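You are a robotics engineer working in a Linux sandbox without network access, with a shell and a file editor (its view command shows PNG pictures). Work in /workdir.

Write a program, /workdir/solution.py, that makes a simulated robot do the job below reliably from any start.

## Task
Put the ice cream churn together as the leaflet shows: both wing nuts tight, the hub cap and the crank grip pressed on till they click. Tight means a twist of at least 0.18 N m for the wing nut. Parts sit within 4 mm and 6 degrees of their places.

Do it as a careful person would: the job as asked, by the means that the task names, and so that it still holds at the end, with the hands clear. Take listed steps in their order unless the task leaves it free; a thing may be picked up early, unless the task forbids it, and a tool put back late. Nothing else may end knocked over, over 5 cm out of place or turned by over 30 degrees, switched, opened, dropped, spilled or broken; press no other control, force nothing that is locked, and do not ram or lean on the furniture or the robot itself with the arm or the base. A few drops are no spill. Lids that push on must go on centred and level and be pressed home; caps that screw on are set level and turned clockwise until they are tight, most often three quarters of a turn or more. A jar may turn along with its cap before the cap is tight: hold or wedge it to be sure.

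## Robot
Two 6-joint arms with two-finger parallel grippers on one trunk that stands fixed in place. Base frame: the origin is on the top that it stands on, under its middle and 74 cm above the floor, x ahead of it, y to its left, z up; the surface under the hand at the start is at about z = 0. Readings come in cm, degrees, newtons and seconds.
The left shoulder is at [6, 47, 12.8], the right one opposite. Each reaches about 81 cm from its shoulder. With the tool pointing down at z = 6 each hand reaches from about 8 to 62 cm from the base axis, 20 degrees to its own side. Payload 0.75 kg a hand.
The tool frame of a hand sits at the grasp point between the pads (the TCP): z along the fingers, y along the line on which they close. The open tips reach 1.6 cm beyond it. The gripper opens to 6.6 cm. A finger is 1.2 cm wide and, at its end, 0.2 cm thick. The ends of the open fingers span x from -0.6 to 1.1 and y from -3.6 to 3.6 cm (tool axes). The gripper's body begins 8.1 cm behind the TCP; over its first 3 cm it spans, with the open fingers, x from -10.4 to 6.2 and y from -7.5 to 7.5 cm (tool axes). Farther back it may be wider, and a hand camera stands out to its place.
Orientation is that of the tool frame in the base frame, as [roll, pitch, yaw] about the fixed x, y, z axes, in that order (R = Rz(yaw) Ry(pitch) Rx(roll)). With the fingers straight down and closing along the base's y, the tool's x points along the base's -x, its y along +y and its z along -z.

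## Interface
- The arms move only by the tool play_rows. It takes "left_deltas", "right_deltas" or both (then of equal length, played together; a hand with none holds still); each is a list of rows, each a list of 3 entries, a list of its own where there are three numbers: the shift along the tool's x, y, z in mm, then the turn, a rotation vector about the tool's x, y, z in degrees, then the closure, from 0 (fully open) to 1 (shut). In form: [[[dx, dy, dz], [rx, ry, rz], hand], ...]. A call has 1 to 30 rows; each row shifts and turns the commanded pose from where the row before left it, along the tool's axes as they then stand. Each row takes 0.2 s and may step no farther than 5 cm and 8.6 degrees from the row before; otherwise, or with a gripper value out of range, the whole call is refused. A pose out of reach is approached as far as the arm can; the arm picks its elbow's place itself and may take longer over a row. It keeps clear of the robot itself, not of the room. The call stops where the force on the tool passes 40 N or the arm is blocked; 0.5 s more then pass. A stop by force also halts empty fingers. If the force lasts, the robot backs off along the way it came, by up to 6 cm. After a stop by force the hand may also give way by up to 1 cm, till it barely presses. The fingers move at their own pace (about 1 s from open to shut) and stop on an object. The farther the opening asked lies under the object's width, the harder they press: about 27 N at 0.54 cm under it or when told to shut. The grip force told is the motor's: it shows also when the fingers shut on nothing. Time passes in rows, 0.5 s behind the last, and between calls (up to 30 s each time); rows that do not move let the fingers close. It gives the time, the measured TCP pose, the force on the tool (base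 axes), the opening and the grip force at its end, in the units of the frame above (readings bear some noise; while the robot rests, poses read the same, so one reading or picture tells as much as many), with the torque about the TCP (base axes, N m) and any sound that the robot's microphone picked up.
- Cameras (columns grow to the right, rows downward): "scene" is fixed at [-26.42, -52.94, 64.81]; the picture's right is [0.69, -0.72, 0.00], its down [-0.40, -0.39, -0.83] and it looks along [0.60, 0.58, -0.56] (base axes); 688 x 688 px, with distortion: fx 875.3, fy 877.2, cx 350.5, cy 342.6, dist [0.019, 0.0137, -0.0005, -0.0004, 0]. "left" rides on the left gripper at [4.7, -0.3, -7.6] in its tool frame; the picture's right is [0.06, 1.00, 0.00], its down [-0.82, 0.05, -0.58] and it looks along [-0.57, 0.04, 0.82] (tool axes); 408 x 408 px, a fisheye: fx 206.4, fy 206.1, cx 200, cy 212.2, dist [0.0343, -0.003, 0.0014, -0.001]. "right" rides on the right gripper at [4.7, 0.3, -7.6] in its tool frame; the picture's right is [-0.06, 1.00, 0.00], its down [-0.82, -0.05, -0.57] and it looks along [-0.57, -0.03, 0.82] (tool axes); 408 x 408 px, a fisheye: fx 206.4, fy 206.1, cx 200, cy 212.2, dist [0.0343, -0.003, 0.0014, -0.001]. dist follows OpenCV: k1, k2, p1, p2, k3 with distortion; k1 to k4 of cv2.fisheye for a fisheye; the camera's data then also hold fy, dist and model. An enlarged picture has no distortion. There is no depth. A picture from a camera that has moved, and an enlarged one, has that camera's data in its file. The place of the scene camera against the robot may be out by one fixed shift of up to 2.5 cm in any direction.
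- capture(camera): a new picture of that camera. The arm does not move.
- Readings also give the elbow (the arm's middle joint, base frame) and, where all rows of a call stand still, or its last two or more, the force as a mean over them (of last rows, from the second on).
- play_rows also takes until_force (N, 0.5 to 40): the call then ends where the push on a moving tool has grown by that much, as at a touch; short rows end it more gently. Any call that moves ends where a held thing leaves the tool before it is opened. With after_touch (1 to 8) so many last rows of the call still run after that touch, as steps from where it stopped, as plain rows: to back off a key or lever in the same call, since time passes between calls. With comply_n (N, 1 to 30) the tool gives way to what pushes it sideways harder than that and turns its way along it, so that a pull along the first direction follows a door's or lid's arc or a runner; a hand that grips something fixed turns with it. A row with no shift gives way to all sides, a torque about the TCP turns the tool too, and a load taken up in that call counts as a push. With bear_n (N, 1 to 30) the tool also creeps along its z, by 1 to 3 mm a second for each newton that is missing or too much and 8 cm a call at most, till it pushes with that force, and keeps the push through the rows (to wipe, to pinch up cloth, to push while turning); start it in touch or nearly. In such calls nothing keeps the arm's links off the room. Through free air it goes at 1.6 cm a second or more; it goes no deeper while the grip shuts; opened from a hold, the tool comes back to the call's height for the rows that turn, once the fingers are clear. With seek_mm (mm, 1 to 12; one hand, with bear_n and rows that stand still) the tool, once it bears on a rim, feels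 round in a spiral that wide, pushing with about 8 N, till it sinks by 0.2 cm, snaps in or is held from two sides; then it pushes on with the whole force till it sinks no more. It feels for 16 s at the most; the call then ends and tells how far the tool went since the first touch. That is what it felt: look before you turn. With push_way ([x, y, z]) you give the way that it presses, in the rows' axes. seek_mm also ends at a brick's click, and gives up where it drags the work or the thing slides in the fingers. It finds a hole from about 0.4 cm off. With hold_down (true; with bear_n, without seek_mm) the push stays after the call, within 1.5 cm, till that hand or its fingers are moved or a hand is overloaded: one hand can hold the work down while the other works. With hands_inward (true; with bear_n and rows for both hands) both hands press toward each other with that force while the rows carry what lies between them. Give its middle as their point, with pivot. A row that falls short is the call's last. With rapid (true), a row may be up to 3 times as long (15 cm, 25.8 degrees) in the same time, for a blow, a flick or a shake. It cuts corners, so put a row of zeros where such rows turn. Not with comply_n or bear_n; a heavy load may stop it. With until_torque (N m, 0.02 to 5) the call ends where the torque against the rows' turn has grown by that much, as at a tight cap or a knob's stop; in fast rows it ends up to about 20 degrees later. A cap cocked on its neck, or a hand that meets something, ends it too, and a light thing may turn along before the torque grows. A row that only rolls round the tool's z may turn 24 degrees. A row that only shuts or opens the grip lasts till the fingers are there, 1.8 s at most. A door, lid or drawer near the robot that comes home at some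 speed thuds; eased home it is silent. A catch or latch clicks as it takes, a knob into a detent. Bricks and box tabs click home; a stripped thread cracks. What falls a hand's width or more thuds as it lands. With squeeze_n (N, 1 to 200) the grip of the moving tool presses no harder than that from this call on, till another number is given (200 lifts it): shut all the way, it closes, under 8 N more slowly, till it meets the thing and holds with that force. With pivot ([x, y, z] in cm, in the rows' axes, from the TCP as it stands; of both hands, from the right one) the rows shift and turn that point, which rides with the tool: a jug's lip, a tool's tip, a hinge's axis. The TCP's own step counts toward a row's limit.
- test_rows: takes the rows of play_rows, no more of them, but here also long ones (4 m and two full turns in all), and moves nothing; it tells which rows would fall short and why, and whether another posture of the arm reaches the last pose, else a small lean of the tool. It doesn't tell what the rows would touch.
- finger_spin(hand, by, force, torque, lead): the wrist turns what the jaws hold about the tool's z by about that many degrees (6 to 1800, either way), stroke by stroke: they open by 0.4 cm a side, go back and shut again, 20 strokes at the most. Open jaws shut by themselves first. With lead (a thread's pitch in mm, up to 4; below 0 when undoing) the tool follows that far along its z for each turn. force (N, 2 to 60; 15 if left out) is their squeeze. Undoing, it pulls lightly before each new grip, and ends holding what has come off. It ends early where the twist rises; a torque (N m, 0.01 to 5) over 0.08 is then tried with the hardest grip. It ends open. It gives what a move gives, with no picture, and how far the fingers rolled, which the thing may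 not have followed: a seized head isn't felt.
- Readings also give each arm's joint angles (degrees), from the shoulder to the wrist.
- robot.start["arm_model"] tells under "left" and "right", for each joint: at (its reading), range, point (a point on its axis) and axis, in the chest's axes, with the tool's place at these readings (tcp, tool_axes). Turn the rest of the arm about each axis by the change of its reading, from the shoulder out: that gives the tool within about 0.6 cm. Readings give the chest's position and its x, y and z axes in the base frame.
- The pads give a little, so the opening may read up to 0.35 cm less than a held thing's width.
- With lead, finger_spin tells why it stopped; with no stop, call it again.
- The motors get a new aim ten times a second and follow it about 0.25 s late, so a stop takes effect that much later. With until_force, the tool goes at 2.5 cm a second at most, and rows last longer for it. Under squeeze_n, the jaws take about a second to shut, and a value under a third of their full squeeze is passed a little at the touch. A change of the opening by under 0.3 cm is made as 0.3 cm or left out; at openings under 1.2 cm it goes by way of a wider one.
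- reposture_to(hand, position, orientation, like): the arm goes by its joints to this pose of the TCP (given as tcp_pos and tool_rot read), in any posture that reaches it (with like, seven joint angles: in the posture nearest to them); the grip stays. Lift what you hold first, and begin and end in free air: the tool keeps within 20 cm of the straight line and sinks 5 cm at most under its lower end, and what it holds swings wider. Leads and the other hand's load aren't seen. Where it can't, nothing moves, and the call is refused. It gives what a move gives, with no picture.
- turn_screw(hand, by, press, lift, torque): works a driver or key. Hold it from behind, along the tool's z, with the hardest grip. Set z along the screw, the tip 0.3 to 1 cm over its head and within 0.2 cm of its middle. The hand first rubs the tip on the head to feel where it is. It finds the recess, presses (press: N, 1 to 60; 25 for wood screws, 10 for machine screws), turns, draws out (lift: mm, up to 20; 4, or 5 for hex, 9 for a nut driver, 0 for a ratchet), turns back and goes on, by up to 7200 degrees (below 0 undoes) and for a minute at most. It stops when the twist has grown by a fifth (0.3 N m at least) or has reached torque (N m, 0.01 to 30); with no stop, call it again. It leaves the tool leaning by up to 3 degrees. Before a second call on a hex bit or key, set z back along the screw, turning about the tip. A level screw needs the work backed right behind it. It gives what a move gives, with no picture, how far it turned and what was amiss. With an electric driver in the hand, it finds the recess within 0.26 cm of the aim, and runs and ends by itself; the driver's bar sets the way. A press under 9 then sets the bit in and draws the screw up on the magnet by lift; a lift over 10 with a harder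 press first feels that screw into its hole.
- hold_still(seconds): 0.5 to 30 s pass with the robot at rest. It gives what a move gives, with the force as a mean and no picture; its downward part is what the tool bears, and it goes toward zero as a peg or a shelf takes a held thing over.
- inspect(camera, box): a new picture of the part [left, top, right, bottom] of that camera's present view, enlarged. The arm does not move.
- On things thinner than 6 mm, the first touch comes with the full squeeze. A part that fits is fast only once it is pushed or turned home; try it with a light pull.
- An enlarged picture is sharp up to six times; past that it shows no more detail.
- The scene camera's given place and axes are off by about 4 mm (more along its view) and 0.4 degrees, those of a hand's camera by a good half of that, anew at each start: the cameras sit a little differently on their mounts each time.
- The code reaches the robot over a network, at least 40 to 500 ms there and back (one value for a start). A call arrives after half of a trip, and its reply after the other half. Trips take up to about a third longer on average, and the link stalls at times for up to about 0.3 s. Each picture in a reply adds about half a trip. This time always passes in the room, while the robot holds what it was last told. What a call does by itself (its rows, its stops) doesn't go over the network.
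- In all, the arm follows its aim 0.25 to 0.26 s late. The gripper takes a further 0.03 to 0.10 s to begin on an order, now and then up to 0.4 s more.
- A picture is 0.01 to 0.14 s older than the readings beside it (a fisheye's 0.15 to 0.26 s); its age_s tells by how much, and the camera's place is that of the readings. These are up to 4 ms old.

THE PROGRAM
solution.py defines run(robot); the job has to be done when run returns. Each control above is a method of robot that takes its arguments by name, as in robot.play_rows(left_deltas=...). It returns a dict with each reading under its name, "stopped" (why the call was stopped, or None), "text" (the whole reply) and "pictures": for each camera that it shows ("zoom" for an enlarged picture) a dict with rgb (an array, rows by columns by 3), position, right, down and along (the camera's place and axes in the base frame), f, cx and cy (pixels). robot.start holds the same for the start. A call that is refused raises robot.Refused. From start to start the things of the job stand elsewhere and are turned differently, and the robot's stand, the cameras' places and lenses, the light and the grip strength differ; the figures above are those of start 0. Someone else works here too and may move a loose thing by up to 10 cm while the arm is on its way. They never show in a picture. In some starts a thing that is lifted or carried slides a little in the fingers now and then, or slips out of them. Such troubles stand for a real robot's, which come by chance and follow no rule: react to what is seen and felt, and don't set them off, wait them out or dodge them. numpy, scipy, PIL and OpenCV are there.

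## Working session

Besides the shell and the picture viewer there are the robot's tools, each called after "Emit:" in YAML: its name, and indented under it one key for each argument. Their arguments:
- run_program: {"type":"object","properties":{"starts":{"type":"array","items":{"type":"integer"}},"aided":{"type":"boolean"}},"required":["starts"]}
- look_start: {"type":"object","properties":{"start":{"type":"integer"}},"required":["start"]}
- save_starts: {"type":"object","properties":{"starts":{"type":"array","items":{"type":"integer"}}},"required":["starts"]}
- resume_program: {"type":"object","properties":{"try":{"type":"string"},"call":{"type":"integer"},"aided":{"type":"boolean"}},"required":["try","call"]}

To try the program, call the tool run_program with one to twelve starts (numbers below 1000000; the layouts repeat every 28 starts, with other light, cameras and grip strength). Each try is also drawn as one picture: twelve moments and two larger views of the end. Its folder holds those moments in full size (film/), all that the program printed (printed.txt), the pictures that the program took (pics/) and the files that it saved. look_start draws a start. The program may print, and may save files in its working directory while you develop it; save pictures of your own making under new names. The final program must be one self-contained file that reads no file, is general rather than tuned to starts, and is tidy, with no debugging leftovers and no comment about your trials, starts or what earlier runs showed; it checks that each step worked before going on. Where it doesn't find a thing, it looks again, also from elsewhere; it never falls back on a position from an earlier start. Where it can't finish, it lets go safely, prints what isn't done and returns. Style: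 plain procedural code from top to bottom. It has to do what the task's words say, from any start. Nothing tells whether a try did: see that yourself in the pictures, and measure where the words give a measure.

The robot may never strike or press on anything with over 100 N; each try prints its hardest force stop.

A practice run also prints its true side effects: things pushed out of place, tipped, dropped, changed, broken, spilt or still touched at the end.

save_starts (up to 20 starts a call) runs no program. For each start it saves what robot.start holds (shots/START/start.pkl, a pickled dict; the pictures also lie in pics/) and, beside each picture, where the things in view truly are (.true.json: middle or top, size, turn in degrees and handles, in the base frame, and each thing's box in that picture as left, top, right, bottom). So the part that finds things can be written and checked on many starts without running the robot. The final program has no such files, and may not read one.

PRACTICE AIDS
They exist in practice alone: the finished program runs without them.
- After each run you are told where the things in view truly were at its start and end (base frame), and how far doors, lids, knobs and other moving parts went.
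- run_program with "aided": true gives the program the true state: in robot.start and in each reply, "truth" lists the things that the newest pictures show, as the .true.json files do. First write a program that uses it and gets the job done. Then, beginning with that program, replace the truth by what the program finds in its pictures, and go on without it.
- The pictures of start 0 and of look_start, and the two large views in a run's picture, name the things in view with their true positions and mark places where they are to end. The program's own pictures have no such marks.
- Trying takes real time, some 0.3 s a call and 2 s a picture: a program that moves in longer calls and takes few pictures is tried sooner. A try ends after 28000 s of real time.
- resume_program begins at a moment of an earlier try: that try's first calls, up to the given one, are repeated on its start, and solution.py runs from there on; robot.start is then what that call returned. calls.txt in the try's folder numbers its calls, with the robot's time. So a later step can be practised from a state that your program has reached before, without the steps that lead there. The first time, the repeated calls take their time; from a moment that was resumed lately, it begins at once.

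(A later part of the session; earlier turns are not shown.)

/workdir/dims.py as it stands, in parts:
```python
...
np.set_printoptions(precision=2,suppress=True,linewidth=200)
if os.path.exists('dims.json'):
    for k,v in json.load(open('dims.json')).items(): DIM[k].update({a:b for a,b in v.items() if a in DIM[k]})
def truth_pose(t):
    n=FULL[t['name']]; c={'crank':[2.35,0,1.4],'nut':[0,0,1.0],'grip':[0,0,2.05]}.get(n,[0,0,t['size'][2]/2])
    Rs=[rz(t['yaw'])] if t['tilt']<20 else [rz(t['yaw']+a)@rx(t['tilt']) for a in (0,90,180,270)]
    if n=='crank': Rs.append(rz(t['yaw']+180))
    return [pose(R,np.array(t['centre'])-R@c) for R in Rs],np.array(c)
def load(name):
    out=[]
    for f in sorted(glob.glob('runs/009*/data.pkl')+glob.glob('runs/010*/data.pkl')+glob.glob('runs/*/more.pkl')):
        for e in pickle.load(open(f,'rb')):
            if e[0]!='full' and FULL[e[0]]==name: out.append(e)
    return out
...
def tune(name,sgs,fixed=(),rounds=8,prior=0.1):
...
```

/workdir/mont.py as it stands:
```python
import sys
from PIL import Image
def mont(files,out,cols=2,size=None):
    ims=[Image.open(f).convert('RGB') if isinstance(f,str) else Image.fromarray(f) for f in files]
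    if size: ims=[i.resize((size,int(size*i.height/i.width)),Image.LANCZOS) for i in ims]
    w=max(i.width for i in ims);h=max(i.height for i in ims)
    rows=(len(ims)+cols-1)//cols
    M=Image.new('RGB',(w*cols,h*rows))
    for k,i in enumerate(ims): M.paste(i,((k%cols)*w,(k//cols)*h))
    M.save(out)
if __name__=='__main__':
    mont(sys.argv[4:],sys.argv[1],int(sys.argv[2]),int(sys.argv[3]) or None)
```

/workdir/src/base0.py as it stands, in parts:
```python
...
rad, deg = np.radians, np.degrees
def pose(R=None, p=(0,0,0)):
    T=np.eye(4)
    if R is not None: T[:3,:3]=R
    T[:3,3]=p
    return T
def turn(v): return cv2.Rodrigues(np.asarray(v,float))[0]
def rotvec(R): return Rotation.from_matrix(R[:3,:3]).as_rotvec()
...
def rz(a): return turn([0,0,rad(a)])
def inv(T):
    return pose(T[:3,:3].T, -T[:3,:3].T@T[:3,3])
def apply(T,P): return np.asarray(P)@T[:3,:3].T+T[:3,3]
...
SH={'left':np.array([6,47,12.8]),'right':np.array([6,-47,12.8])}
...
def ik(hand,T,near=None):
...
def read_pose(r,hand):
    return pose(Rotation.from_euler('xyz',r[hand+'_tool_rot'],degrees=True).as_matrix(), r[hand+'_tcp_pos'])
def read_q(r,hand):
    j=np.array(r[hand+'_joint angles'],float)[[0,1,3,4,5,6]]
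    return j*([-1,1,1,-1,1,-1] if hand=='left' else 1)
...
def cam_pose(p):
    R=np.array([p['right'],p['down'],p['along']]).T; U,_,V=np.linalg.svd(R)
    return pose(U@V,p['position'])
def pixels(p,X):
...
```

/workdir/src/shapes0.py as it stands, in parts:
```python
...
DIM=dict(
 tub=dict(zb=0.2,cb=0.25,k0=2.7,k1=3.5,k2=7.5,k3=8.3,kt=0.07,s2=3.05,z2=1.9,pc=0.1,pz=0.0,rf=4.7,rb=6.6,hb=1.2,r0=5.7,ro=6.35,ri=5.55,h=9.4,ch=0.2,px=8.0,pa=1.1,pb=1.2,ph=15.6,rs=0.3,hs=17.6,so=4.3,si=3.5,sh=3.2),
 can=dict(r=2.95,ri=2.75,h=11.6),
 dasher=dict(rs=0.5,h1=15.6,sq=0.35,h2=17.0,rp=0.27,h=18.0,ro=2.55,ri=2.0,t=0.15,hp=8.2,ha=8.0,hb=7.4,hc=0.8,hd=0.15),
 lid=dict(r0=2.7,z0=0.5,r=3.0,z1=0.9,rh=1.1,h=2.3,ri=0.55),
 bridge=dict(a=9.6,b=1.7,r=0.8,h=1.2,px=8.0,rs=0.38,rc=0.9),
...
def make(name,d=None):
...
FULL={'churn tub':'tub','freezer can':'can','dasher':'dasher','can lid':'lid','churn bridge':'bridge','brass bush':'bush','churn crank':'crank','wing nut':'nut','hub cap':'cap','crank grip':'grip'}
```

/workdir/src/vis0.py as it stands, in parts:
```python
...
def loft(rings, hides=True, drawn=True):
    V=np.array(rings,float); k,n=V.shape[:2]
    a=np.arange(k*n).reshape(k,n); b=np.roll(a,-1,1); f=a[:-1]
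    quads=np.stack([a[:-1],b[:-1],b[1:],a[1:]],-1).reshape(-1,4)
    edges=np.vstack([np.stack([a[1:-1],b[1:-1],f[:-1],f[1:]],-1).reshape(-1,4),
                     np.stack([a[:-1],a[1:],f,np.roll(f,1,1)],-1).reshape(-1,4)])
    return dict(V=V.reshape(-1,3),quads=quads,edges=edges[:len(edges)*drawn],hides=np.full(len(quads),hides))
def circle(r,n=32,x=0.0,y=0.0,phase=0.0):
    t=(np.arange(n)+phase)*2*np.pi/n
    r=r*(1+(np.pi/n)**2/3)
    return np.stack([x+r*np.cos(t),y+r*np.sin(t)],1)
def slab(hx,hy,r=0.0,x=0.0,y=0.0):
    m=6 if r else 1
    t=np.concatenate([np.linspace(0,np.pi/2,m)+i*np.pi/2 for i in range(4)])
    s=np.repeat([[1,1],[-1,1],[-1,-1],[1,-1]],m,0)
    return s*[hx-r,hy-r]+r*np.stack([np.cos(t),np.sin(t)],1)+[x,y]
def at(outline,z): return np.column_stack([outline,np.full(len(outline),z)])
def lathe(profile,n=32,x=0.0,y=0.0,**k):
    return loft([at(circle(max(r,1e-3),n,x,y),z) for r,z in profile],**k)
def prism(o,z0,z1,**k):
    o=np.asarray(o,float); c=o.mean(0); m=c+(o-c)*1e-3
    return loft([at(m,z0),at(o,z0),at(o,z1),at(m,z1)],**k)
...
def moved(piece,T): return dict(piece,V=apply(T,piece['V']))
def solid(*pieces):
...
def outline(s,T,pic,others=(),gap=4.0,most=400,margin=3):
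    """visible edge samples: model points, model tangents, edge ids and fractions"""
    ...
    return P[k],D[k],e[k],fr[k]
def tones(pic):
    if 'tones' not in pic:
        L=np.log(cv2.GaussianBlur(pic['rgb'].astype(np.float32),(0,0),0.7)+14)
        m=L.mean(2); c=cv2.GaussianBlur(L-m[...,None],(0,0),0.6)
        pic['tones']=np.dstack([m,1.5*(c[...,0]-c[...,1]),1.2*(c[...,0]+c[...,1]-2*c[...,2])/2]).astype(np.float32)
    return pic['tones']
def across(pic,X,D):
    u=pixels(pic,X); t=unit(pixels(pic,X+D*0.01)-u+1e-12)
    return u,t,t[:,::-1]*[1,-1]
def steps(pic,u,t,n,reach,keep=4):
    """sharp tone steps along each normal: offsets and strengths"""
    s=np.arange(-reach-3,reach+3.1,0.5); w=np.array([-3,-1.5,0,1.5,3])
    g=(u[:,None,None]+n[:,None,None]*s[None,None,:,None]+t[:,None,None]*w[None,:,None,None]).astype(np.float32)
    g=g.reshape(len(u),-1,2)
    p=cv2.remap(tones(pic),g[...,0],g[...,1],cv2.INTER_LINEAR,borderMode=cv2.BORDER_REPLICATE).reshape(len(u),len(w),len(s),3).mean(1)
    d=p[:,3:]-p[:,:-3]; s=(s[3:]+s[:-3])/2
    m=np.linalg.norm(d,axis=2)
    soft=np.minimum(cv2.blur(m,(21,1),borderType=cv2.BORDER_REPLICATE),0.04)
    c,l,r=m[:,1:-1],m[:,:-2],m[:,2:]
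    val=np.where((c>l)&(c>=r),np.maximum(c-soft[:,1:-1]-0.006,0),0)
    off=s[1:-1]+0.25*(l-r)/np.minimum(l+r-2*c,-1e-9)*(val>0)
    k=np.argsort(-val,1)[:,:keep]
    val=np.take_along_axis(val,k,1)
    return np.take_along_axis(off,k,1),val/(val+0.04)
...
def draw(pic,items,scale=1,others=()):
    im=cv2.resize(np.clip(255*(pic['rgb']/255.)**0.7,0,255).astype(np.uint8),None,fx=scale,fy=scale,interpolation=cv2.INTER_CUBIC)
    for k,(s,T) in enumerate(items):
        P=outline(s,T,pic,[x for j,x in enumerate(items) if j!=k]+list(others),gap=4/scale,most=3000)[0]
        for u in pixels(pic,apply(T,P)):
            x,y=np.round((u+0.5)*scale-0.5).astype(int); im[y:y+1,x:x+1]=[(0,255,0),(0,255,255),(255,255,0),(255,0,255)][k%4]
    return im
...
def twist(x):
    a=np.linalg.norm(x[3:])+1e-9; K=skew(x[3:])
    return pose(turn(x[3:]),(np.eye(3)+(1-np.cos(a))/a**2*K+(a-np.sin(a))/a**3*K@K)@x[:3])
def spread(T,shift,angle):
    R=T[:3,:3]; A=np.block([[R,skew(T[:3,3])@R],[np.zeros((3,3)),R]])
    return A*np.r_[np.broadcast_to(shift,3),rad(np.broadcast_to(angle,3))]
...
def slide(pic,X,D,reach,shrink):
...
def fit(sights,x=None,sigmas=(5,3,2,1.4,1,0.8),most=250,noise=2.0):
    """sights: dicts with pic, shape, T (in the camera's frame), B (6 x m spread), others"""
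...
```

Emit:
run_program:
  starts: [0,9]
  aided: true

```text
start 0: the program ran to its end; ended at 250 s after 234 calls; force stops 0; side effects: none; picture: runs/011_start0/film.png
truly, at the start (base frame, cm): churn tub middle [18.2, 3.6, 8.8], turned -101.0 degrees; freezer can middle [18.9, 22.7, 5.8], turned 106.0 degrees; dasher middle [21.3, 32.6, 9.0], turned 75.0 degrees; can lid middle [32.7, 47.0, 1.2], turned 127.0 degrees; churn bridge middle [30.9, -17.5, 0.6], turned -90.0 degrees; brass bush middle [42.4, -5.4, 1.1], turned 62.0 degrees; churn crank middle [34.3, 7.0, 1.4], turned -81.0 degrees; wing nut middle [10.4, -13.3, 0.8], turned 101.0 degrees; wing nut middle [29.9, -31.1, 0.8], turned -150.0 degrees; hub cap middle [46.0, -20.8, 0.9], turned 79.0 degrees; crank grip middle [30.8, -3.4, 1.2], turned 109.0 degrees; dasher block middle [36.8, 29.5, 1.2], turned -90.0 degrees; ice cream churn leaflet middle [56.8, 7.0, 13.3], turned -93.0 degrees; pump collar middle [32.8, -49.0, 1.7], turned -90.0 degrees
truly, at the end (base frame, cm): churn tub middle [18.2, 3.6, 8.8], turned -101.0 degrees; freezer can middle [18.9, 22.7, 5.8], turned 106.0 degrees; dasher middle [21.3, 32.6, 9.0], turned 75.0 degrees; can lid middle [32.7, 47.0, 1.2], turned 127.0 degrees; churn bridge middle [30.9, -17.5, 0.6], turned -90.0 degrees; brass bush middle [42.4, -5.4, 1.1], turned 62.0 degrees; churn crank middle [34.3, 7.0, 1.4], turned -81.0 degrees; wing nut middle [10.4, -13.3, 0.8], turned 101.0 degrees; wing nut middle [29.9, -31.1, 0.8], turned -150.0 degrees; hub cap middle [46.0, -20.8, 0.9], turned 79.0 degrees; crank grip middle [30.8, -3.4, 1.2], turned 109.0 degrees; pump stand middle [27.3, -75.0, 1.5], turned -90.0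 degrees; pump barrel middle [34.8, -89.0, 6.1], turned -90.0 degrees; dosing cup middle [23.3, -56.0, 2.6], turned -90.0 degrees; drying block middle [34.8, -96.0, 1.7], turned -90.0 degrees; square pump jar middle [34.8, -58.0, 5.3], turned -84.0 degrees

start 9: the program ran to its end; ended at 277 s after 234 calls; force stops 0; side effects: none; picture: runs/011_start9/film.png
truly, at the start (base frame, cm): churn tub middle [16.5, 2.6, 8.8], turned 97.0 degrees; freezer can middle [33.3, 6.9, 5.8], turned 8.0 degrees; dasher middle [29.1, 14.8, 9.0], turned 10.0 degrees; can lid middle [16.6, 25.6, 1.2], turned 65.0 degrees; churn bridge middle [43.7, -24.7, 0.6], turned 107.0 degrees; brass bush middle [14.4, 17.0, 1.1], turned -81.0 degrees; churn crank middle [14.2, -33.9, 1.4], turned 145.0 degrees; wing nut middle [28.0, 22.4, 0.8], turned -69.0 degrees; wing nut middle [26.2, -14.2, 0.8], turned 0.0 degrees; hub cap middle [6.6, -13.1, 0.9], turned 166.0 degrees; crank grip middle [34.2, -2.6, 1.2], turned -20.0 degrees; pump collar middle [32.8, -49.0, 1.7], turned -90.0 degrees; ice cream churn leaflet middle [56.3, 9.3, 13.3], turned -90.0 degrees; dasher block middle [36.8, 29.5, 1.2], turned -90.0 degrees; square pump jar middle [34.8, -58.0, 5.3], turned -84.0 degrees; dosing cup middle [23.3, -56.0, 2.6], turned -90.0 degrees
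truly, at the end (base frame, cm): churn tub middle [16.5, 2.6, 8.8], turned 97.0 degrees; freezer can middle [33.3, 6.9, 5.8], turned 8.0 degrees; dasher middle [29.1, 14.8, 9.0], turned 10.0 degrees; can lid middle [16.6, 25.6, 1.2], turned 65.0 degrees; churn bridge middle [43.7, -24.7, 0.6], turned 107.0 degrees; brass bush middle [14.4, 17.0, 1.1], turned -81.0 degrees; churn crank middle [14.2, -33.9, 1.4], turned 145.0 degrees; wing nut middle [28.0, 22.4, 0.8], turned -69.0 degrees; wing nut middle [26.2, -14.2, 0.8], turned 0.0 degrees; hub cap middle [6.6, -13.1, 0.9], turned 166.0 degrees; crank grip middle [34.2, -2.6, 1.2], turned -20.0 degrees; pump stand middle [27.3, -75.0, 1.5], turned -90.0 degrees; pump barrel middle [34.8, -89.0, 6.1], turned -90.0 degrees; dosing cup middle [23.3, -56.0, 2.6], turned -90.0 degrees; pump plunger middle [34.8, -98.5, 6.0], turned -90.0 degrees; drying block middle [34.8, -96.0, 1.7], turned -90.0 degrees
```

```bash
cd /workdir; cat runs/011*/log.txt | cut -c1-200; python3 -c "
from dims import *
tr,d=pickle.load(open('runs/011_start0/cal.pkl','rb'))
br=lambda a:np.clip(255*(a/255.)**0.55,0,255).astype(np.uint8)
ims=[]
for e in d[:3]:
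    p=e[4]; im=br(p['rgb']); T=inv(pose(None,[-1.18,-.23,-.03])@cam_pose(p))@read_pose(e[2],'left')
    for z in range(-20,3,2):
        for x in range(-12,9,2):
            u=pixels(p,apply(T,[x,0,z] if len(ims)==0 else [0,x,z])); cv2.circle(im,tuple(int(v) for v in u),2,(255,0,0) if x*z==0 else (0,255,0),-1)
    ims.append(im)
ims+=[br(d[0][3]['rgb']),br(d[2][3]['rgb'])]
print(d[2][2]['left_gripper_width'],d[2][2]['left_grasp_force'])
mont.mont(ims,'pics/a.png',3,540)"
```

```text
0.0 18.8
```

View /workdir/pics/a.png

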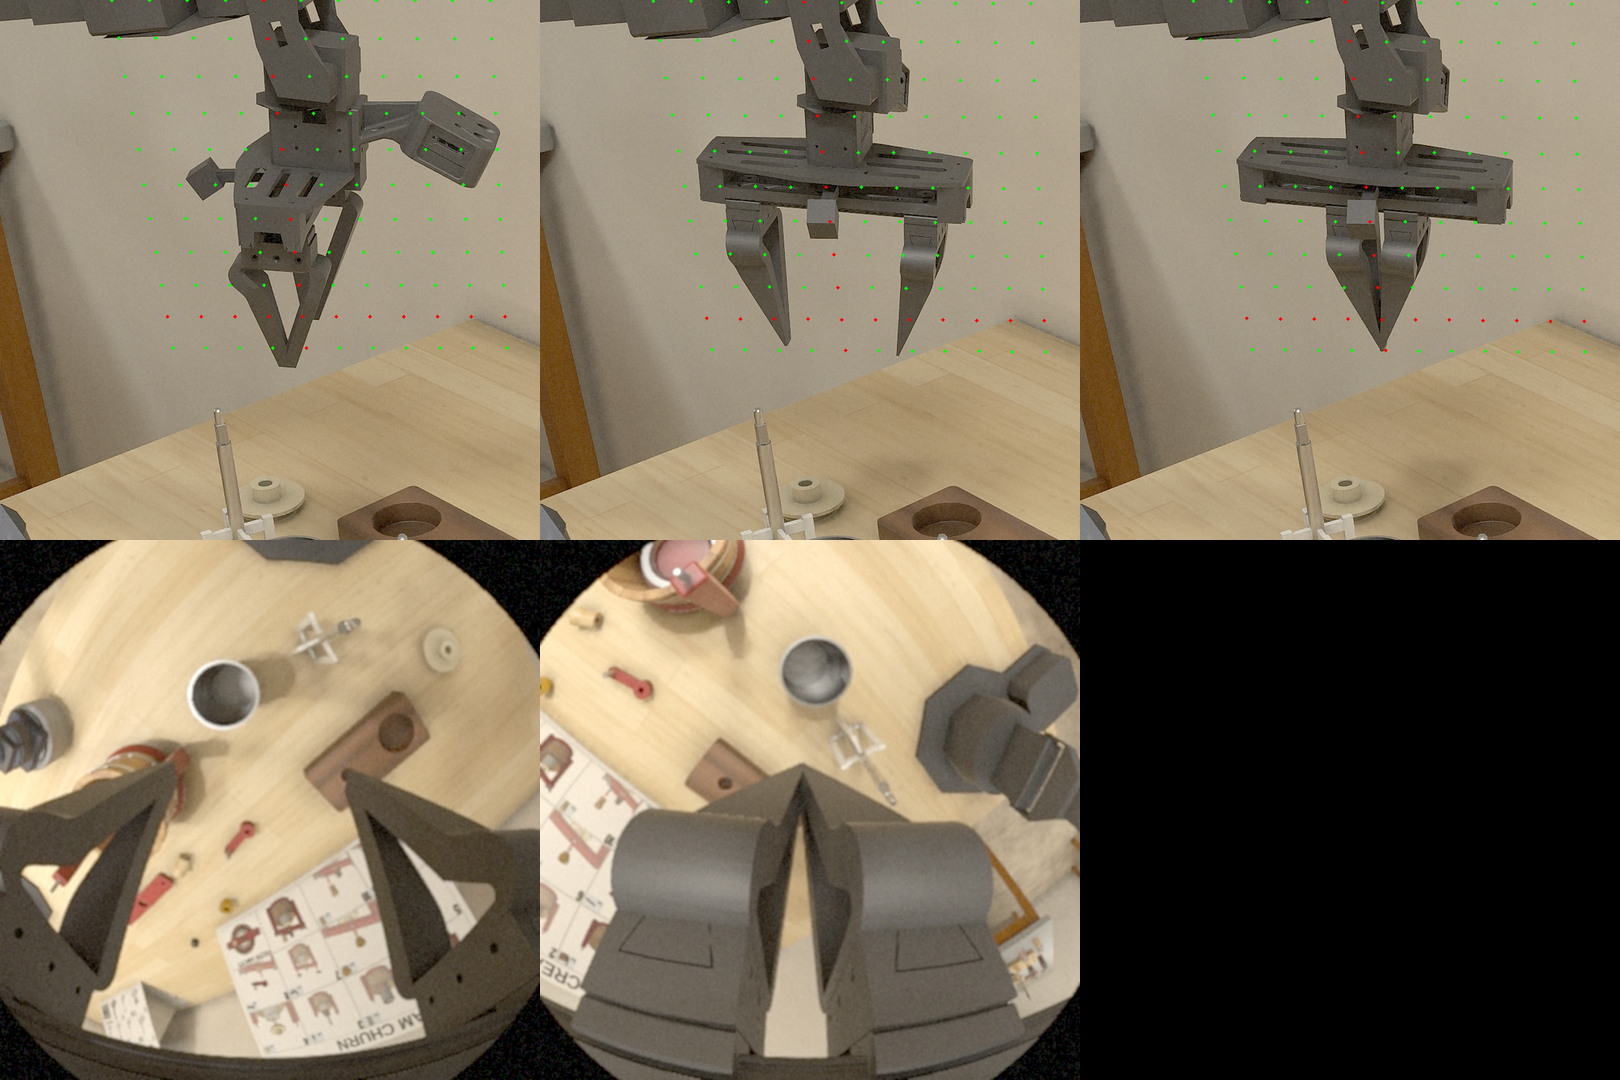

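```bash
cd /workdir; python3 - <<'EOF'
import json
D=json.load(open('dims.json'))
D['tub'].update(zb=0.1,k0=2.78,k1=3.78,k2=7.6,k3=8.6,kt=0.03,s2=3.1,z2=1.9,pz=0.3,rf=4.8,rb=6.58,hb=1.05,r0=5.72,ro=6.4,ri=5.52,h=9.68,px=8.2,pa=0.88,pb=1.05,ph=15.38,rs=0.3,hs=17.56,so=4.32,si=3.5,sh=3.12)
D['dasher'].update(hb=8.1,ha=8.9,hp=9.07,hd=0.0,hc=0.78,sq=0.34,h1=15.48,h2=16.85,h=17.95)
D['grip'].update(ri=0.42)
json.dump(D,open('dims.json','w'))
s=open('src/vis0.py').read()
a=s.index('def tones'); b=s.index('def across')
s=s[:a]+'''MIX=np.array([[1/3,1/3,1/3],[1.5,-1.5,0],[0.6,0.6,-1.2]],np.float32).T
def smooth(pic):
    if 'smooth' not in pic: pic['smooth']=cv2.GaussianBlur(pic['rgb'].astype(np.float32),(0,0),0.75)+14
    return pic['smooth']
def tones(pic):
    t=np.log(smooth(pic))@MIX
    t[...,1:]=cv2.GaussianBlur(np.ascontiguousarray(t[...,1:]),(0,0),0.6)
    return t
'''+s[b:]
s=s.replace("cv2.remap(tones(pic),","cv2.remap(smooth(pic),")
s=s.replace("""    m=np.linalg.norm(d,axis=2)
""","""    d=d/cv2.GaussianBlur((p[:,3:]+p[:,:-3])/2,(31,1),5,borderType=cv2.BORDER_REPLICATE)
    m=np.linalg.norm(d@MIX,axis=2)
""")
s+='''
def finger(side,width,fat=0.0):
    rings=[]
    for z,x0,x1,y0,y1 in ((-7.4,-2.5,2.0,0.55,3.0),(-5.6,-2.6,2.2,0.45,3.0),(-4.2,-2.3,3.1,0.35,3.0),(-3.0,-1.8,2.8,0.25,2.5),(-2.2,-1.6,1.9,0.2,1.9),(1.6+fat,-0.5,0.72,0.0,0.2)):
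        rings.append(at(slab((x1-x0)/2+fat,(y1-y0)/2+fat,0,(x0+x1)/2,side*(width/2+(y0+y1)/2)),z))
    return loft([rings[0]*1e-3+rings[0].mean(0)*0.999,*rings,rings[-1]*1e-3+rings[-1].mean(0)*0.999])
def fingers(width,fat=0.0): return solid(finger(1,width,fat),finger(-1,width,fat))
'''
open('src/vis0.py','w').write(s)
EOF
cat > cal.py <<'EOF'
from dims import *
SHP={n:make(n) for n in DIM}
def world(truth):
    return [(FULL[t['name']],truth_pose(t)[0][0]) for t in truth if t['name'] in FULL and t['tilt']<10]
def camfix(pic,W,Tt,width):
    C=cam_pose(pic); F=[(fingers(width,0.15),inv(C)@Tt)]
    Ps,Ds=[],[]
    for n,T in W:
        P,D=outline(SHP[n],inv(C)@T,pic,F+[(SHP[m],inv(C)@U) for m,U in W if m!=n],most=200 if n=='tub' else 40)[:2]
        Ps.append(apply(inv(C)@T,P)); Ds.append(D@(inv(C)@T)[:3,:3].T)
    P=np.vstack(Ps); D=np.vstack(Ds); best=[]
    for roll in (-4,-2,0,2,4):
        R=rz(roll); S_=slide(pic,P@R.T,D@R.T,26,2); k=np.unravel_index(S_.argmax(),S_.shape); d=(np.array(k[::-1])-S_.shape[0]//2)*2/pic['f']
        best.append((S_.max(),pose(turn([-d[1],d[0],0])@R)))
    E=max(best,key=lambda b:b[0])[1]
    sg=[dict(pic=pic,shape=SHP[n],T=E@inv(C)@T,B=spread(np.eye(4),1.0,3),others=F+[(SHP[m],E@inv(C)@U) for m,U in W if m!=n]) for n,T in W]
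    x,cov=fit(sg,sigmas=(6,5,4,3,2,1.4,1,0.8),most=400)
    C2=inv(twist(sg[0]['B']@x)@E@inv(C))
    return C2,sum(s['score']*s['seen'] for s in sg)/sum(s['seen'] for s in sg),F
if __name__=='__main__':
  for run in sys.argv[1:]:
    tr,d=pickle.load(open(run+'/cal.pkl','rb')); out=[]; ims=[]
    for e in d:
        if e[0]!='cal': continue
        h=e[1]; Tt=read_pose(e[2],h); pic=e[3]; W=world(tr); C=cam_pose(pic)
        C2,sc,F=camfix(pic,W,Tt,6.6)
        out.append((h,e[4],ik(h,Tt,read_q(e[2],h)),Tt,C,C2,sc))
        if len(ims)<2: ims.append(draw(pic,[(SHP[n],inv(C2)@T) for n,T in W]+[(fingers(6.6),F[0][1])],2))
    pickle.dump(out,open(run+'/cams.pkl','wb'))
    pic=d[2][3] if d[2][0]=='grip' else None
    mont.mont(ims[:1]+[draw(pic,[(fingers(0),inv(cam_pose(pic))@read_pose(d[2][2],'left'))],2)],'pics/a.png',2)
EOF
time python3 cal.py runs/011_start9 runs/011_start0; cat > cal2.py <<'EOF'
from dims import *
from scipy.optimize import least_squares
for run in sys.argv[1:]:
  out=pickle.load(open(run+'/cams.pkl','rb'))
  for h in SH:
    O=[o for o in out if o[0]==h and o[6]>0.55]
    M=inv(O[0][3])@O[0][4]
    E=[]
    for o in O:
        Tt=o[5]@inv(inv(o[3])@o[4]); E.append(np.r_[Tt[:3,3]-o[3][:3,3],deg(rotvec(Tt@inv(o[3]))),ik(h,Tt,o[2])-o[2]])
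    E=np.array(E); print(run,h,len(O),'mean',E.mean(0),'\n    sd',E.std(0))
    if run==sys.argv[1] and h=='left':
        for o,e in list(zip(O,E))[:16]: print(o[1],o[2].round(0),e,round(o[6],2))
EOF
python3 cal2.py runs/011_start0 runs/011_start9
```

```text
runs/011_start0 left 36 mean [ 0.89  1.31 -0.12  3.89  1.13 -2.33  1.99  1.32 -1.77  0.13  4.52  4.49] 
    sd [0.24 0.16 0.25 0.59 0.62 0.55 0.52 1.02 2.01 0.5  1.1  0.53]
0 [-56.   3.  87. -19.  79.  65.] [ 0.7   1.14 -0.24  2.81  1.17 -3.23  1.8   1.54 -1.94  0.04  4.8   3.74] 0.69
0 [-79.  25.  54.   1. 104.  80.] [ 1.14  1.24  0.05  4.16  0.69 -2.35  1.5   1.25 -1.88  0.51  4.77  4.07] 0.67
0 [-80.  15.  69.   8.  84.  53.] [ 1.22  1.32 -0.22  4.68  0.14 -1.83  1.71  0.92 -1.36  0.09  4.52  4.28] 0.71
0 [-74.  11.  73.   0.  88.  50.] [ 1.1   1.41 -0.19  3.94  0.6  -2.22  1.89  0.72 -0.98  0.07  4.18  4.17] 0.7
0 [-53. -19. 110.  -9.  76.  97.] [ 0.66  1.06 -0.26  2.98  1.83 -2.97  2.66  1.74 -1.49 -0.5   4.13  5.09] 0.65
1 [-53. -20. 111. -10.  76.  97.] [ 0.67  1.04 -0.24  3.03  1.81 -2.97  2.65  1.83 -1.63 -0.46  4.24  5.05] 0.64
2 [-53. -19. 111. -10.  76.  97.] [ 0.63  1.06 -0.25  3.04  1.75 -3.03  2.58  1.73 -1.51 -0.4   4.18  5.05] 0.64
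0 [-45. -23. 111. -13.  73. -22.] [ 0.43  1.09 -0.45  3.05  1.8  -3.05  2.49  1.71 -1.3  -0.42  4.22  4.87] 0.68
0 [-68.  38.  27.  -2. 113.  -3.] [  0.9    1.34   0.05   4.21   0.81  -2.62   1.17   6.38 -12.36   0.81  10.31   3.86] 0.74
0 [-72.  27.  52.   1. 104.  33.] [ 1.1   1.32  0.1   3.91  1.19 -2.32  1.59  1.39 -2.23  0.56  4.81  4.18] 0.69
0 [-70.  -9. 100.  11.  79.  18.] [ 0.99  1.38 -0.19  4.52  0.84 -1.53  2.24  0.93 -0.94  0.14  3.7   4.63] 0.65
0 [-63.  28.  49.   2. 105.  95.] [ 0.95  1.13 -0.    3.35  2.17 -2.43  1.66  2.43 -3.88 -0.01  5.33  4.23] 0.67
1 [-63.  29.  49.   1. 105.  95.] [ 0.92  1.1  -0.03  3.42  2.06 -2.44  1.56  2.49 -3.95  0.09  5.36  4.16] 0.67
2 [-63.  29.  48.   2. 106.  95.] [ 0.91  1.13 -0.    3.34  2.11 -2.37  1.59  2.34 -3.74  0.07  5.21  4.15] 0.67
0 [-63. -17. 104.  -2.  88. -11.] [ 0.85  1.4  -0.16  3.79  1.38 -2.47  2.7   1.07 -0.86  0.2   3.94  5.07] 0.63
0 [-67.   8.  81.  -0.  96. -72.] [ 0.8   1.49  0.19  3.97  1.69 -2.5   1.71  0.89 -1.18  0.6   4.59  4.27] 0.68
runs/011_start0 right 36 mean [-0.52  0.13  0.21  1.69  1.68  1.4  -0.42 -0.92  1.1   2.56 -1.14 -1.69] 
    sd [0.1  0.08 0.12 0.57 0.47 0.4  0.18 0.45 0.94 0.26 0.66 0.26]
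runs/011_start9 left 36 mean [ 0.24 -0.06  0.09  0.44 -1.18  1.49 -0.44  0.4  -0.73  1.57  0.33 -1.88] 
    sd [0.14 0.16 0.11 0.51 0.4  0.2  0.22 0.37 0.75 0.17 0.37 0.24]
runs/011_start9 right 36 mean [ 0.37 -0.22 -0.06 -1.43 -2.1  -0.97  0.58  0.36 -0.49 -2.67  0.75  1.21] 
    sd [0.13 0.12 0.12 0.39 0.45 0.37 0.2  0.25 0.47 0.16 0.28 0.19]
real	0m25.980s
user	0m25.861s
sys	0m0.467s
```

View /workdir/pics/a.png

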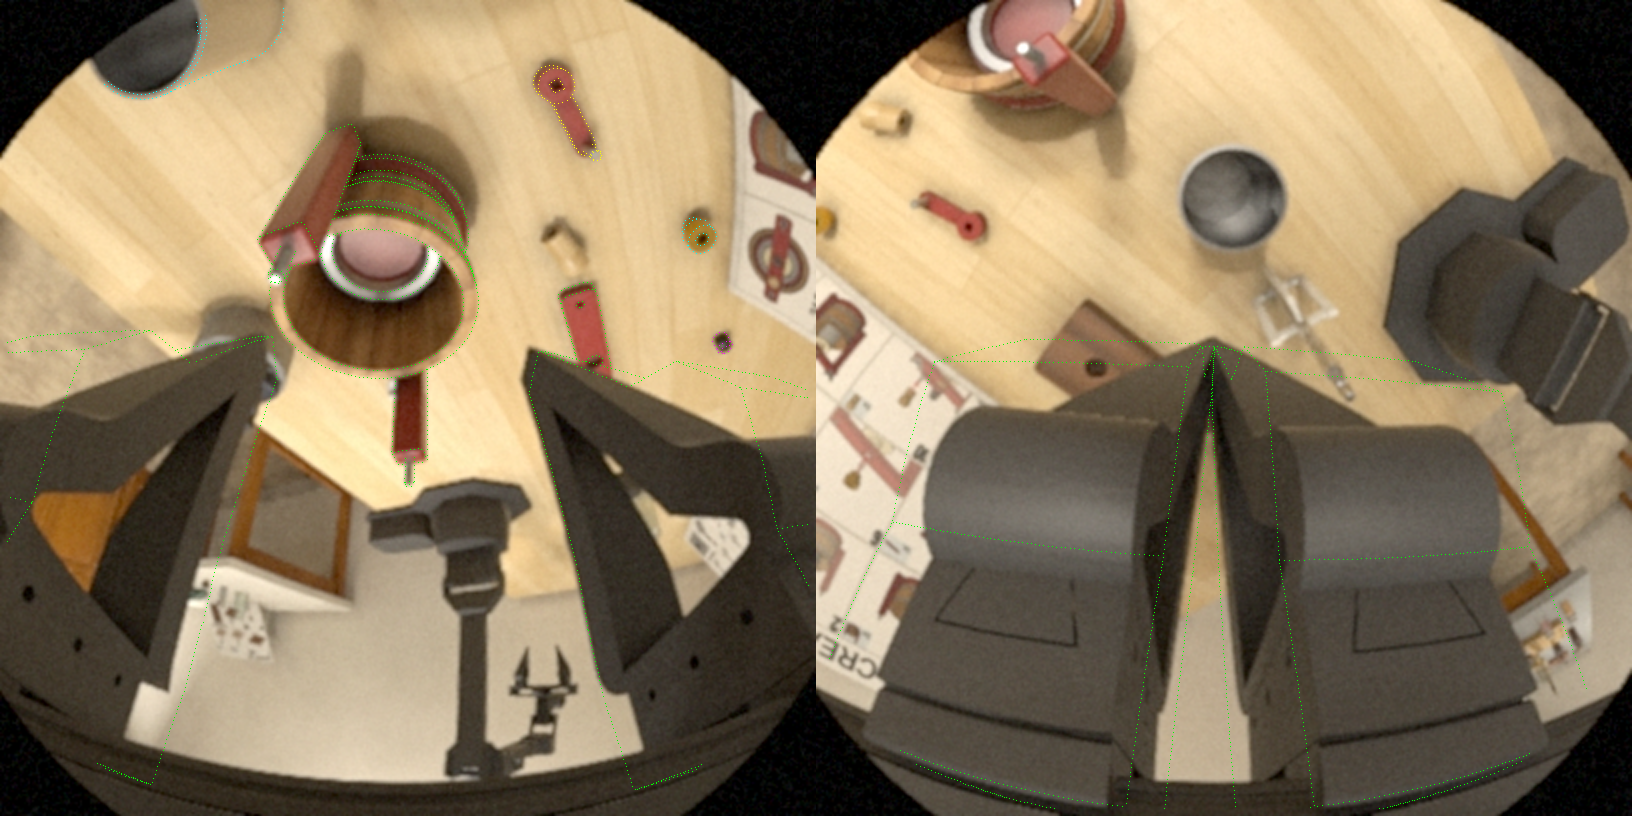

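```bash
cd /workdir; cat > cal2.py <<'EOF'
from dims import *
from scipy.optimize import least_squares
def model(h,q,x,M):
    dq=x[:6].copy()
    a=rad(q[1]+BEND); b=rad(q[1]+q[2]); T=fk(h,q); rdir=rz(q[0])[:,0]
    t=T[:3,2]@rdir
    dq[1]+=x[18]*(np.sin(a)+0.5*np.sin(b)+0.15*t); dq[2]+=x[19]*(np.sin(b)+0.3*t)
    ax=(rz(q[0])@ry(q[1]+q[2])@rz(q[3]))
    tq=np.cross(T[:3,2],[0,0,-1.])
    dq[4]+=x[20]*(tq@ax[:,1]); dq[3]+=x[21]*(tq@ax[:,2])
    Bs=pose(None,SH[h]*[1,1,0])
    return Bs@twist(np.r_[x[12:15],rad(x[15:18])])@inv(Bs)@fk(h,q+dq)@M@twist(np.r_[x[6:9],rad(x[9:12])])
for run in sys.argv[1:]:
  out=pickle.load(open(run+'/cams.pkl','rb'))
  for h in SH:
    O=[o for o in out if o[0]==h and o[6]>0.55]
    Ms=np.array([inv(o[3])@o[4] for o in O]); M=Ms.mean(0); U,_,V=np.linalg.svd(M[:3,:3]); M[:3,:3]=U@V
    if run==sys.argv[1]: print(h,M[:3,3].round(3).tolist(),deg(rotvec(M)).round(3).tolist(),Ms[:,:3,3].std(0))
    for o in O: o[2][:]=ik(h,o[4]@inv(M),o[2])
    for name,sig in (('joints+cam',[3]*6+[.2]*3+[.3]*3+[1e-4]*10),('+base',[3]*6+[.2]*3+[.3]*3+[.5]*6+[1e-4]*4),('+flex',[3]*6+[.2]*3+[.3]*3+[1e-4]*6+[1]*4),('all',[3]*6+[.2]*3+[.3]*3+[.5]*6+[1]*4)):
        def err(x):
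            E=[]
            for o in O:
                C=model(h,o[2],x*sig,M); E.append(np.r_[C[:3,3]-o[5][:3,3],deg(rotvec(C@inv(o[5])))])
            return np.array(E)
        r=least_squares(lambda x:np.r_[(err(x)/([.07]*3+[.2]*3)).ravel(),x],np.zeros(22),loss='soft_l1')
        x=r.x*sig; print(run[-7:],h,name,'res',err(r.x).std(0),'\n      ',x[:6],x[6:12],x[12:18] if 'base' in name or 'all' in name else '',x[18:] if 'flex' in name or 'all' in name else '')
EOF
python3 cal2.py runs/011_start0 runs/011_start9
```

```text
left [4.7, -0.345, -7.562] [-28.073, -26.485, 83.573] [0.08 0.05 0.02]
_start0 left joints+cam res [0.21 0.16 0.14 0.17 0.4  0.09] 
       [ 1.57  0.86 -0.7   0.21  3.9   4.02] [ 0.17  0.04 -0.2  -0.07  0.11  0.08]  
_start0 left +base res [0.06 0.04 0.05 0.15 0.15 0.08] 
       [-0.06  0.6   0.44 -0.01  3.62  2.38] [ 0.12 -0.05 -0.05 -0.09  0.15  0.1 ] [ 1.48 -0.    0.26 -0.39 -0.36 -0.  ] 
_start0 left +flex res [0.2  0.17 0.06 0.26 0.35 0.09] 
       [ 1.62  1.45 -0.82  0.14  3.7   4.06] [ 0.16  0.12 -0.32 -0.08  0.09  0.06]  [-0.65  0.33 -0.49 -0.74]
_start0 left all res [0.06 0.04 0.05 0.13 0.13 0.08] 
       [-0.03  0.8   0.9  -0.06  3.53  2.41] [ 0.13 -0.09 -0.   -0.09  0.14  0.09] [ 1.52 -0.04  0.34 -0.53 -0.49 -0.  ] [-0.07 -0.36  0.34  0.38]
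right [4.679, 0.26, -7.532] [-26.896, -28.446, 90.223] [0.03 0.02 0.02]
_start0 right joints+cam res [0.06 0.09 0.1  0.18 0.1  0.08] 
       [-0.37 -0.51  0.36  2.31 -0.71 -1.55] [ 0.05 -0.08 -0.01 -0.19  0.27  0.12]  
_start0 right +base res [0.04 0.05 0.04 0.15 0.07 0.08] 
       [-0.78  0.38 -0.21  2.39 -0.79 -1.97] [ 0.   -0.02 -0.04 -0.18  0.31  0.14] [-0.41 -0.2   0.08  0.23 -0.11 -0.02] 
_start0 right +flex res [0.06 0.1  0.05 0.19 0.12 0.09] 
       [-0.36 -0.9   0.69  2.32 -0.69 -1.54] [ 0.03 -0.12  0.05 -0.18  0.25  0.12]  [ 0.37 -0.36  0.52  0.22]
_start0 right all res [0.04 0.05 0.04 0.13 0.08 0.08] 
       [-0.78  0.36 -0.68  2.38 -0.79 -1.98] [-0.   -0.04 -0.01 -0.17  0.28  0.13] [-0.43 -0.2   0.1   0.25 -0.09 -0.02] [ 0.05  0.42  0.15 -0.02]
_start9 left joints+cam res [0.06 0.04 0.04 0.11 0.1  0.05] 
       [-0.47  0.05 -0.06  1.51  0.05 -1.88] [ 0.04  0.2   0.06 -0.09  0.11  0.04]  
_start9 left +base res [0.04 0.04 0.02 0.1  0.09 0.05] 
       [-0.46 -0.57  0.13  1.59  0.08 -1.87] [ 0.03  0.22  0.03 -0.09  0.11  0.05] [-0.06 -0.06 -0.06  0.37  0.24 -0.01] 
_start9 left +flex res [0.07 0.04 0.03 0.1  0.11 0.05] 
       [-0.47  0.17 -0.52  1.51  0.05 -1.88] [ 0.04  0.21  0.05 -0.1   0.1   0.04]  [-0.11  0.44 -0.07 -0.01]
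_start9 left all res [0.04 0.04 0.02 0.09 0.08 0.05] 
       [-0.46 -0.6   0.06  1.6   0.05 -1.87] [ 0.03  0.26 -0.02 -0.09  0.11  0.04] [-0.09  0.02 -0.09  0.54  0.3  -0.01] [-0.08  0.01 -0.06 -0.31]
_start9 right joints+cam res [0.07 0.05 0.08 0.12 0.16 0.08] 
       [ 0.67  0.37 -0.01 -2.72  0.26  1.29] [-0.06  0.07 -0.24 -0.03  0.02  0.04]  
_start9 right +base res [0.05 0.05 0.06 0.13 0.13 0.08] 
       [ 1.06  0.09  0.31 -2.52  0.25  1.73] [-0.05  0.01 -0.2  -0.06  0.03  0.05] [ 0.53 -0.02  0.04 -0.08 -0.21  0.03] 
_start9 right +flex res [0.06 0.05 0.07 0.1  0.12 0.08] 
       [ 0.67  0.72  0.1  -2.73  0.2   1.28] [-0.06  0.09 -0.28 -0.03  0.04  0.05]  [-0.32 -0.1   0.16 -0.21]
_start9 right all res [0.05 0.05 0.06 0.1  0.11 0.07] 
       [ 0.98  0.44  0.57 -2.47  0.03  1.66] [-0.05  0.03 -0.22 -0.04  0.05  0.06] [ 0.47 -0.14  0.14 -0.22 -0.23  0.03] [-0.29 -0.28  0.32 -0.16]
```

```bash
cd /workdir; cat > fing.py <<'EOF'
from dims import *
import dims, shapes0
Ms={h:[] for h in SH}; D={s:pickle.load(open(f'shots/{s}/start.pkl','rb')) for s in range(28)}
for d in D.values():
    for h in SH: Ms[h].append(inv(read_pose(d,h))@cam_pose(d['pictures'][h]))
M={}
for h in SH:
    A=np.array(Ms[h]); m=A.mean(0); U,_,V=np.linalg.svd(m[:3,:3]); m[:3,:3]=U@V; M[h]=m
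    print(h,m[:3,3].round(3).tolist(),deg(rotvec(m)).round(3).tolist(),A[:,:3,3].std(0),np.std([deg(rotvec(inv(m)@a)) for a in A],0))
DIM['tip']=dict(x0=-0.5,x1=0.72,t=0.2,y0=0.0,x2=-1.2,x3=1.5,y2=0.15,y3=1.5)
W=[6.6]
def mk(name,d=None):
    p=d or DIM['tip']; w=W[0]; ps=[]
    for s in (1,-1):
        r=[at(slab((p[b]-p[a])/2,(p[e]-p[c])/2,0,(p[a]+p[b])/2,s*(w/2+(p[c]+p[e])/2)),z) for z,a,b,c,e in((-1.4,'x2','x3','y2','y3'),(1.6,'x0','x1','y0','t'))]
        ps.append(loft([*r,r[-1]*1e-3+r[-1].mean(0)*0.999]))
    return solid(*ps)
dims.make=mk
sgs=[]
for d in D.values():
    for h in SH:
        sg=dict(pic=d['pictures'][h],shape=mk(0),T=inv(M[h]),B=spread(np.eye(4),0.13,0.2)); sg['x']=fit([sg])[0]; sgs.append(sg)
tune('tip',sgs,rounds=14,prior=0.2,fixed=('y0',))
X=np.array([sg['B']@sg['x'] for sg in sgs]); print(X.mean(0),X.std(0))
ims=[]
for sg in sgs[:3]: ims.append(draw(sg['pic'],[(sg['shape'],sg['found'])],4)[560:1000,100:1500])
tr,d=pickle.load(open('runs/011_start0/cal.pkl','rb')); W[0]=0
ims[2]=draw(d[2][3],[(mk(0),sgs[0]['found'])],4)[560:1000,100:1500]
from PIL import Image
Image.fromarray(np.vstack(ims[1:])).save('pics/a.png')
# obstacles
def leaf(a=21,L=28.0,lean=20):
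    return solid(moved(prism(slab(a,0.15,0,0,0.15),0,L),pose(rx(-lean),[0,-9.65,0])))
ims=[]
for f in ('runs/010_start0/data.pkl','runs/010_start13/data.pkl'):
    e=pickle.load(open(f,'rb'))[0]; pic=e[2]; C=pose(None,[-1.18,-.23,-.03] if 'start0' in f else [-.74,-.98,.4])@cam_pose(pic)
    tr=json.load(open(f"shots/{f.split('start')[1].split('/')[0]}/pics/000_scene.true.json"))['things']
    t=[t for t in tr if 'leaflet' in t['name']]; t=t[0] if t else dict(centre=[61.5,0,0],yaw=-90)
    b=[t for t in tr if 'block' in t['name']][0]
    tube=moved(lathe([(0,0),(2.5,0),(2.5,45),(0,45)],16),pose(ry(-25),[0,0,6]))
    items=[(leaf(),inv(C)@pose(rz(t['yaw']),t['centre'][:2]+[0])),(solid(prism(slab(8.5,4,0.5),0,2.4)),inv(C)@pose(rz(b['yaw']),b['centre'][:2]+[0])),
      (solid(lathe([(0,0),(5,0),(5,4),(0,4)]),tube),inv(C)),(solid(*[lathe([(0,0),(10.5,0),(10.5,1.5),(6,1.5),(6,8),(0,8)],32,6,y) for y in (47,-47)]),inv(C))]
    ims.append(draw(pic,items,1.15))
mont.mont(ims,'pics/b.png',2)
EOF
python3 fing.py
```

```text
left [4.717, -0.285, -7.548] [-28.072, -26.426, 83.634] [0.08 0.07 0.02] [0.05 0.05 0.05]
right [4.694, 0.29, -7.531] [-26.864, -28.53, 90.214] [0.04 0.04 0.03] [0.04 0.05 0.05]
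tip x0=-0.105 x1=0.899 t=0.003 x2=-1.218? x3=1.782? y2=0.309? y3=0.331?
  scores [0.8  0.84 0.77 0.83 0.83 0.83 0.78 0.84 0.79 0.84 0.81 0.82 0.8  0.83 0.81 0.82 0.81 0.83 0.83 0.83 0.79 0.82 0.84 0.82 0.83 0.84 0.83 0.8  0.76 0.83 0.8  0.78 0.81 0.84 0.83 0.82 0.8  0.84 0.82
 0.79 0.81 0.83 0.8  0.84 0.78 0.81 0.81 0.79 0.81 0.83 0.82 0.84 0.8  0.84 0.81 0.83]
[-0.02 -0.   -0.01 -0.   -0.   -0.  ] [0.13 0.12 0.24 0.   0.   0.  ]
```

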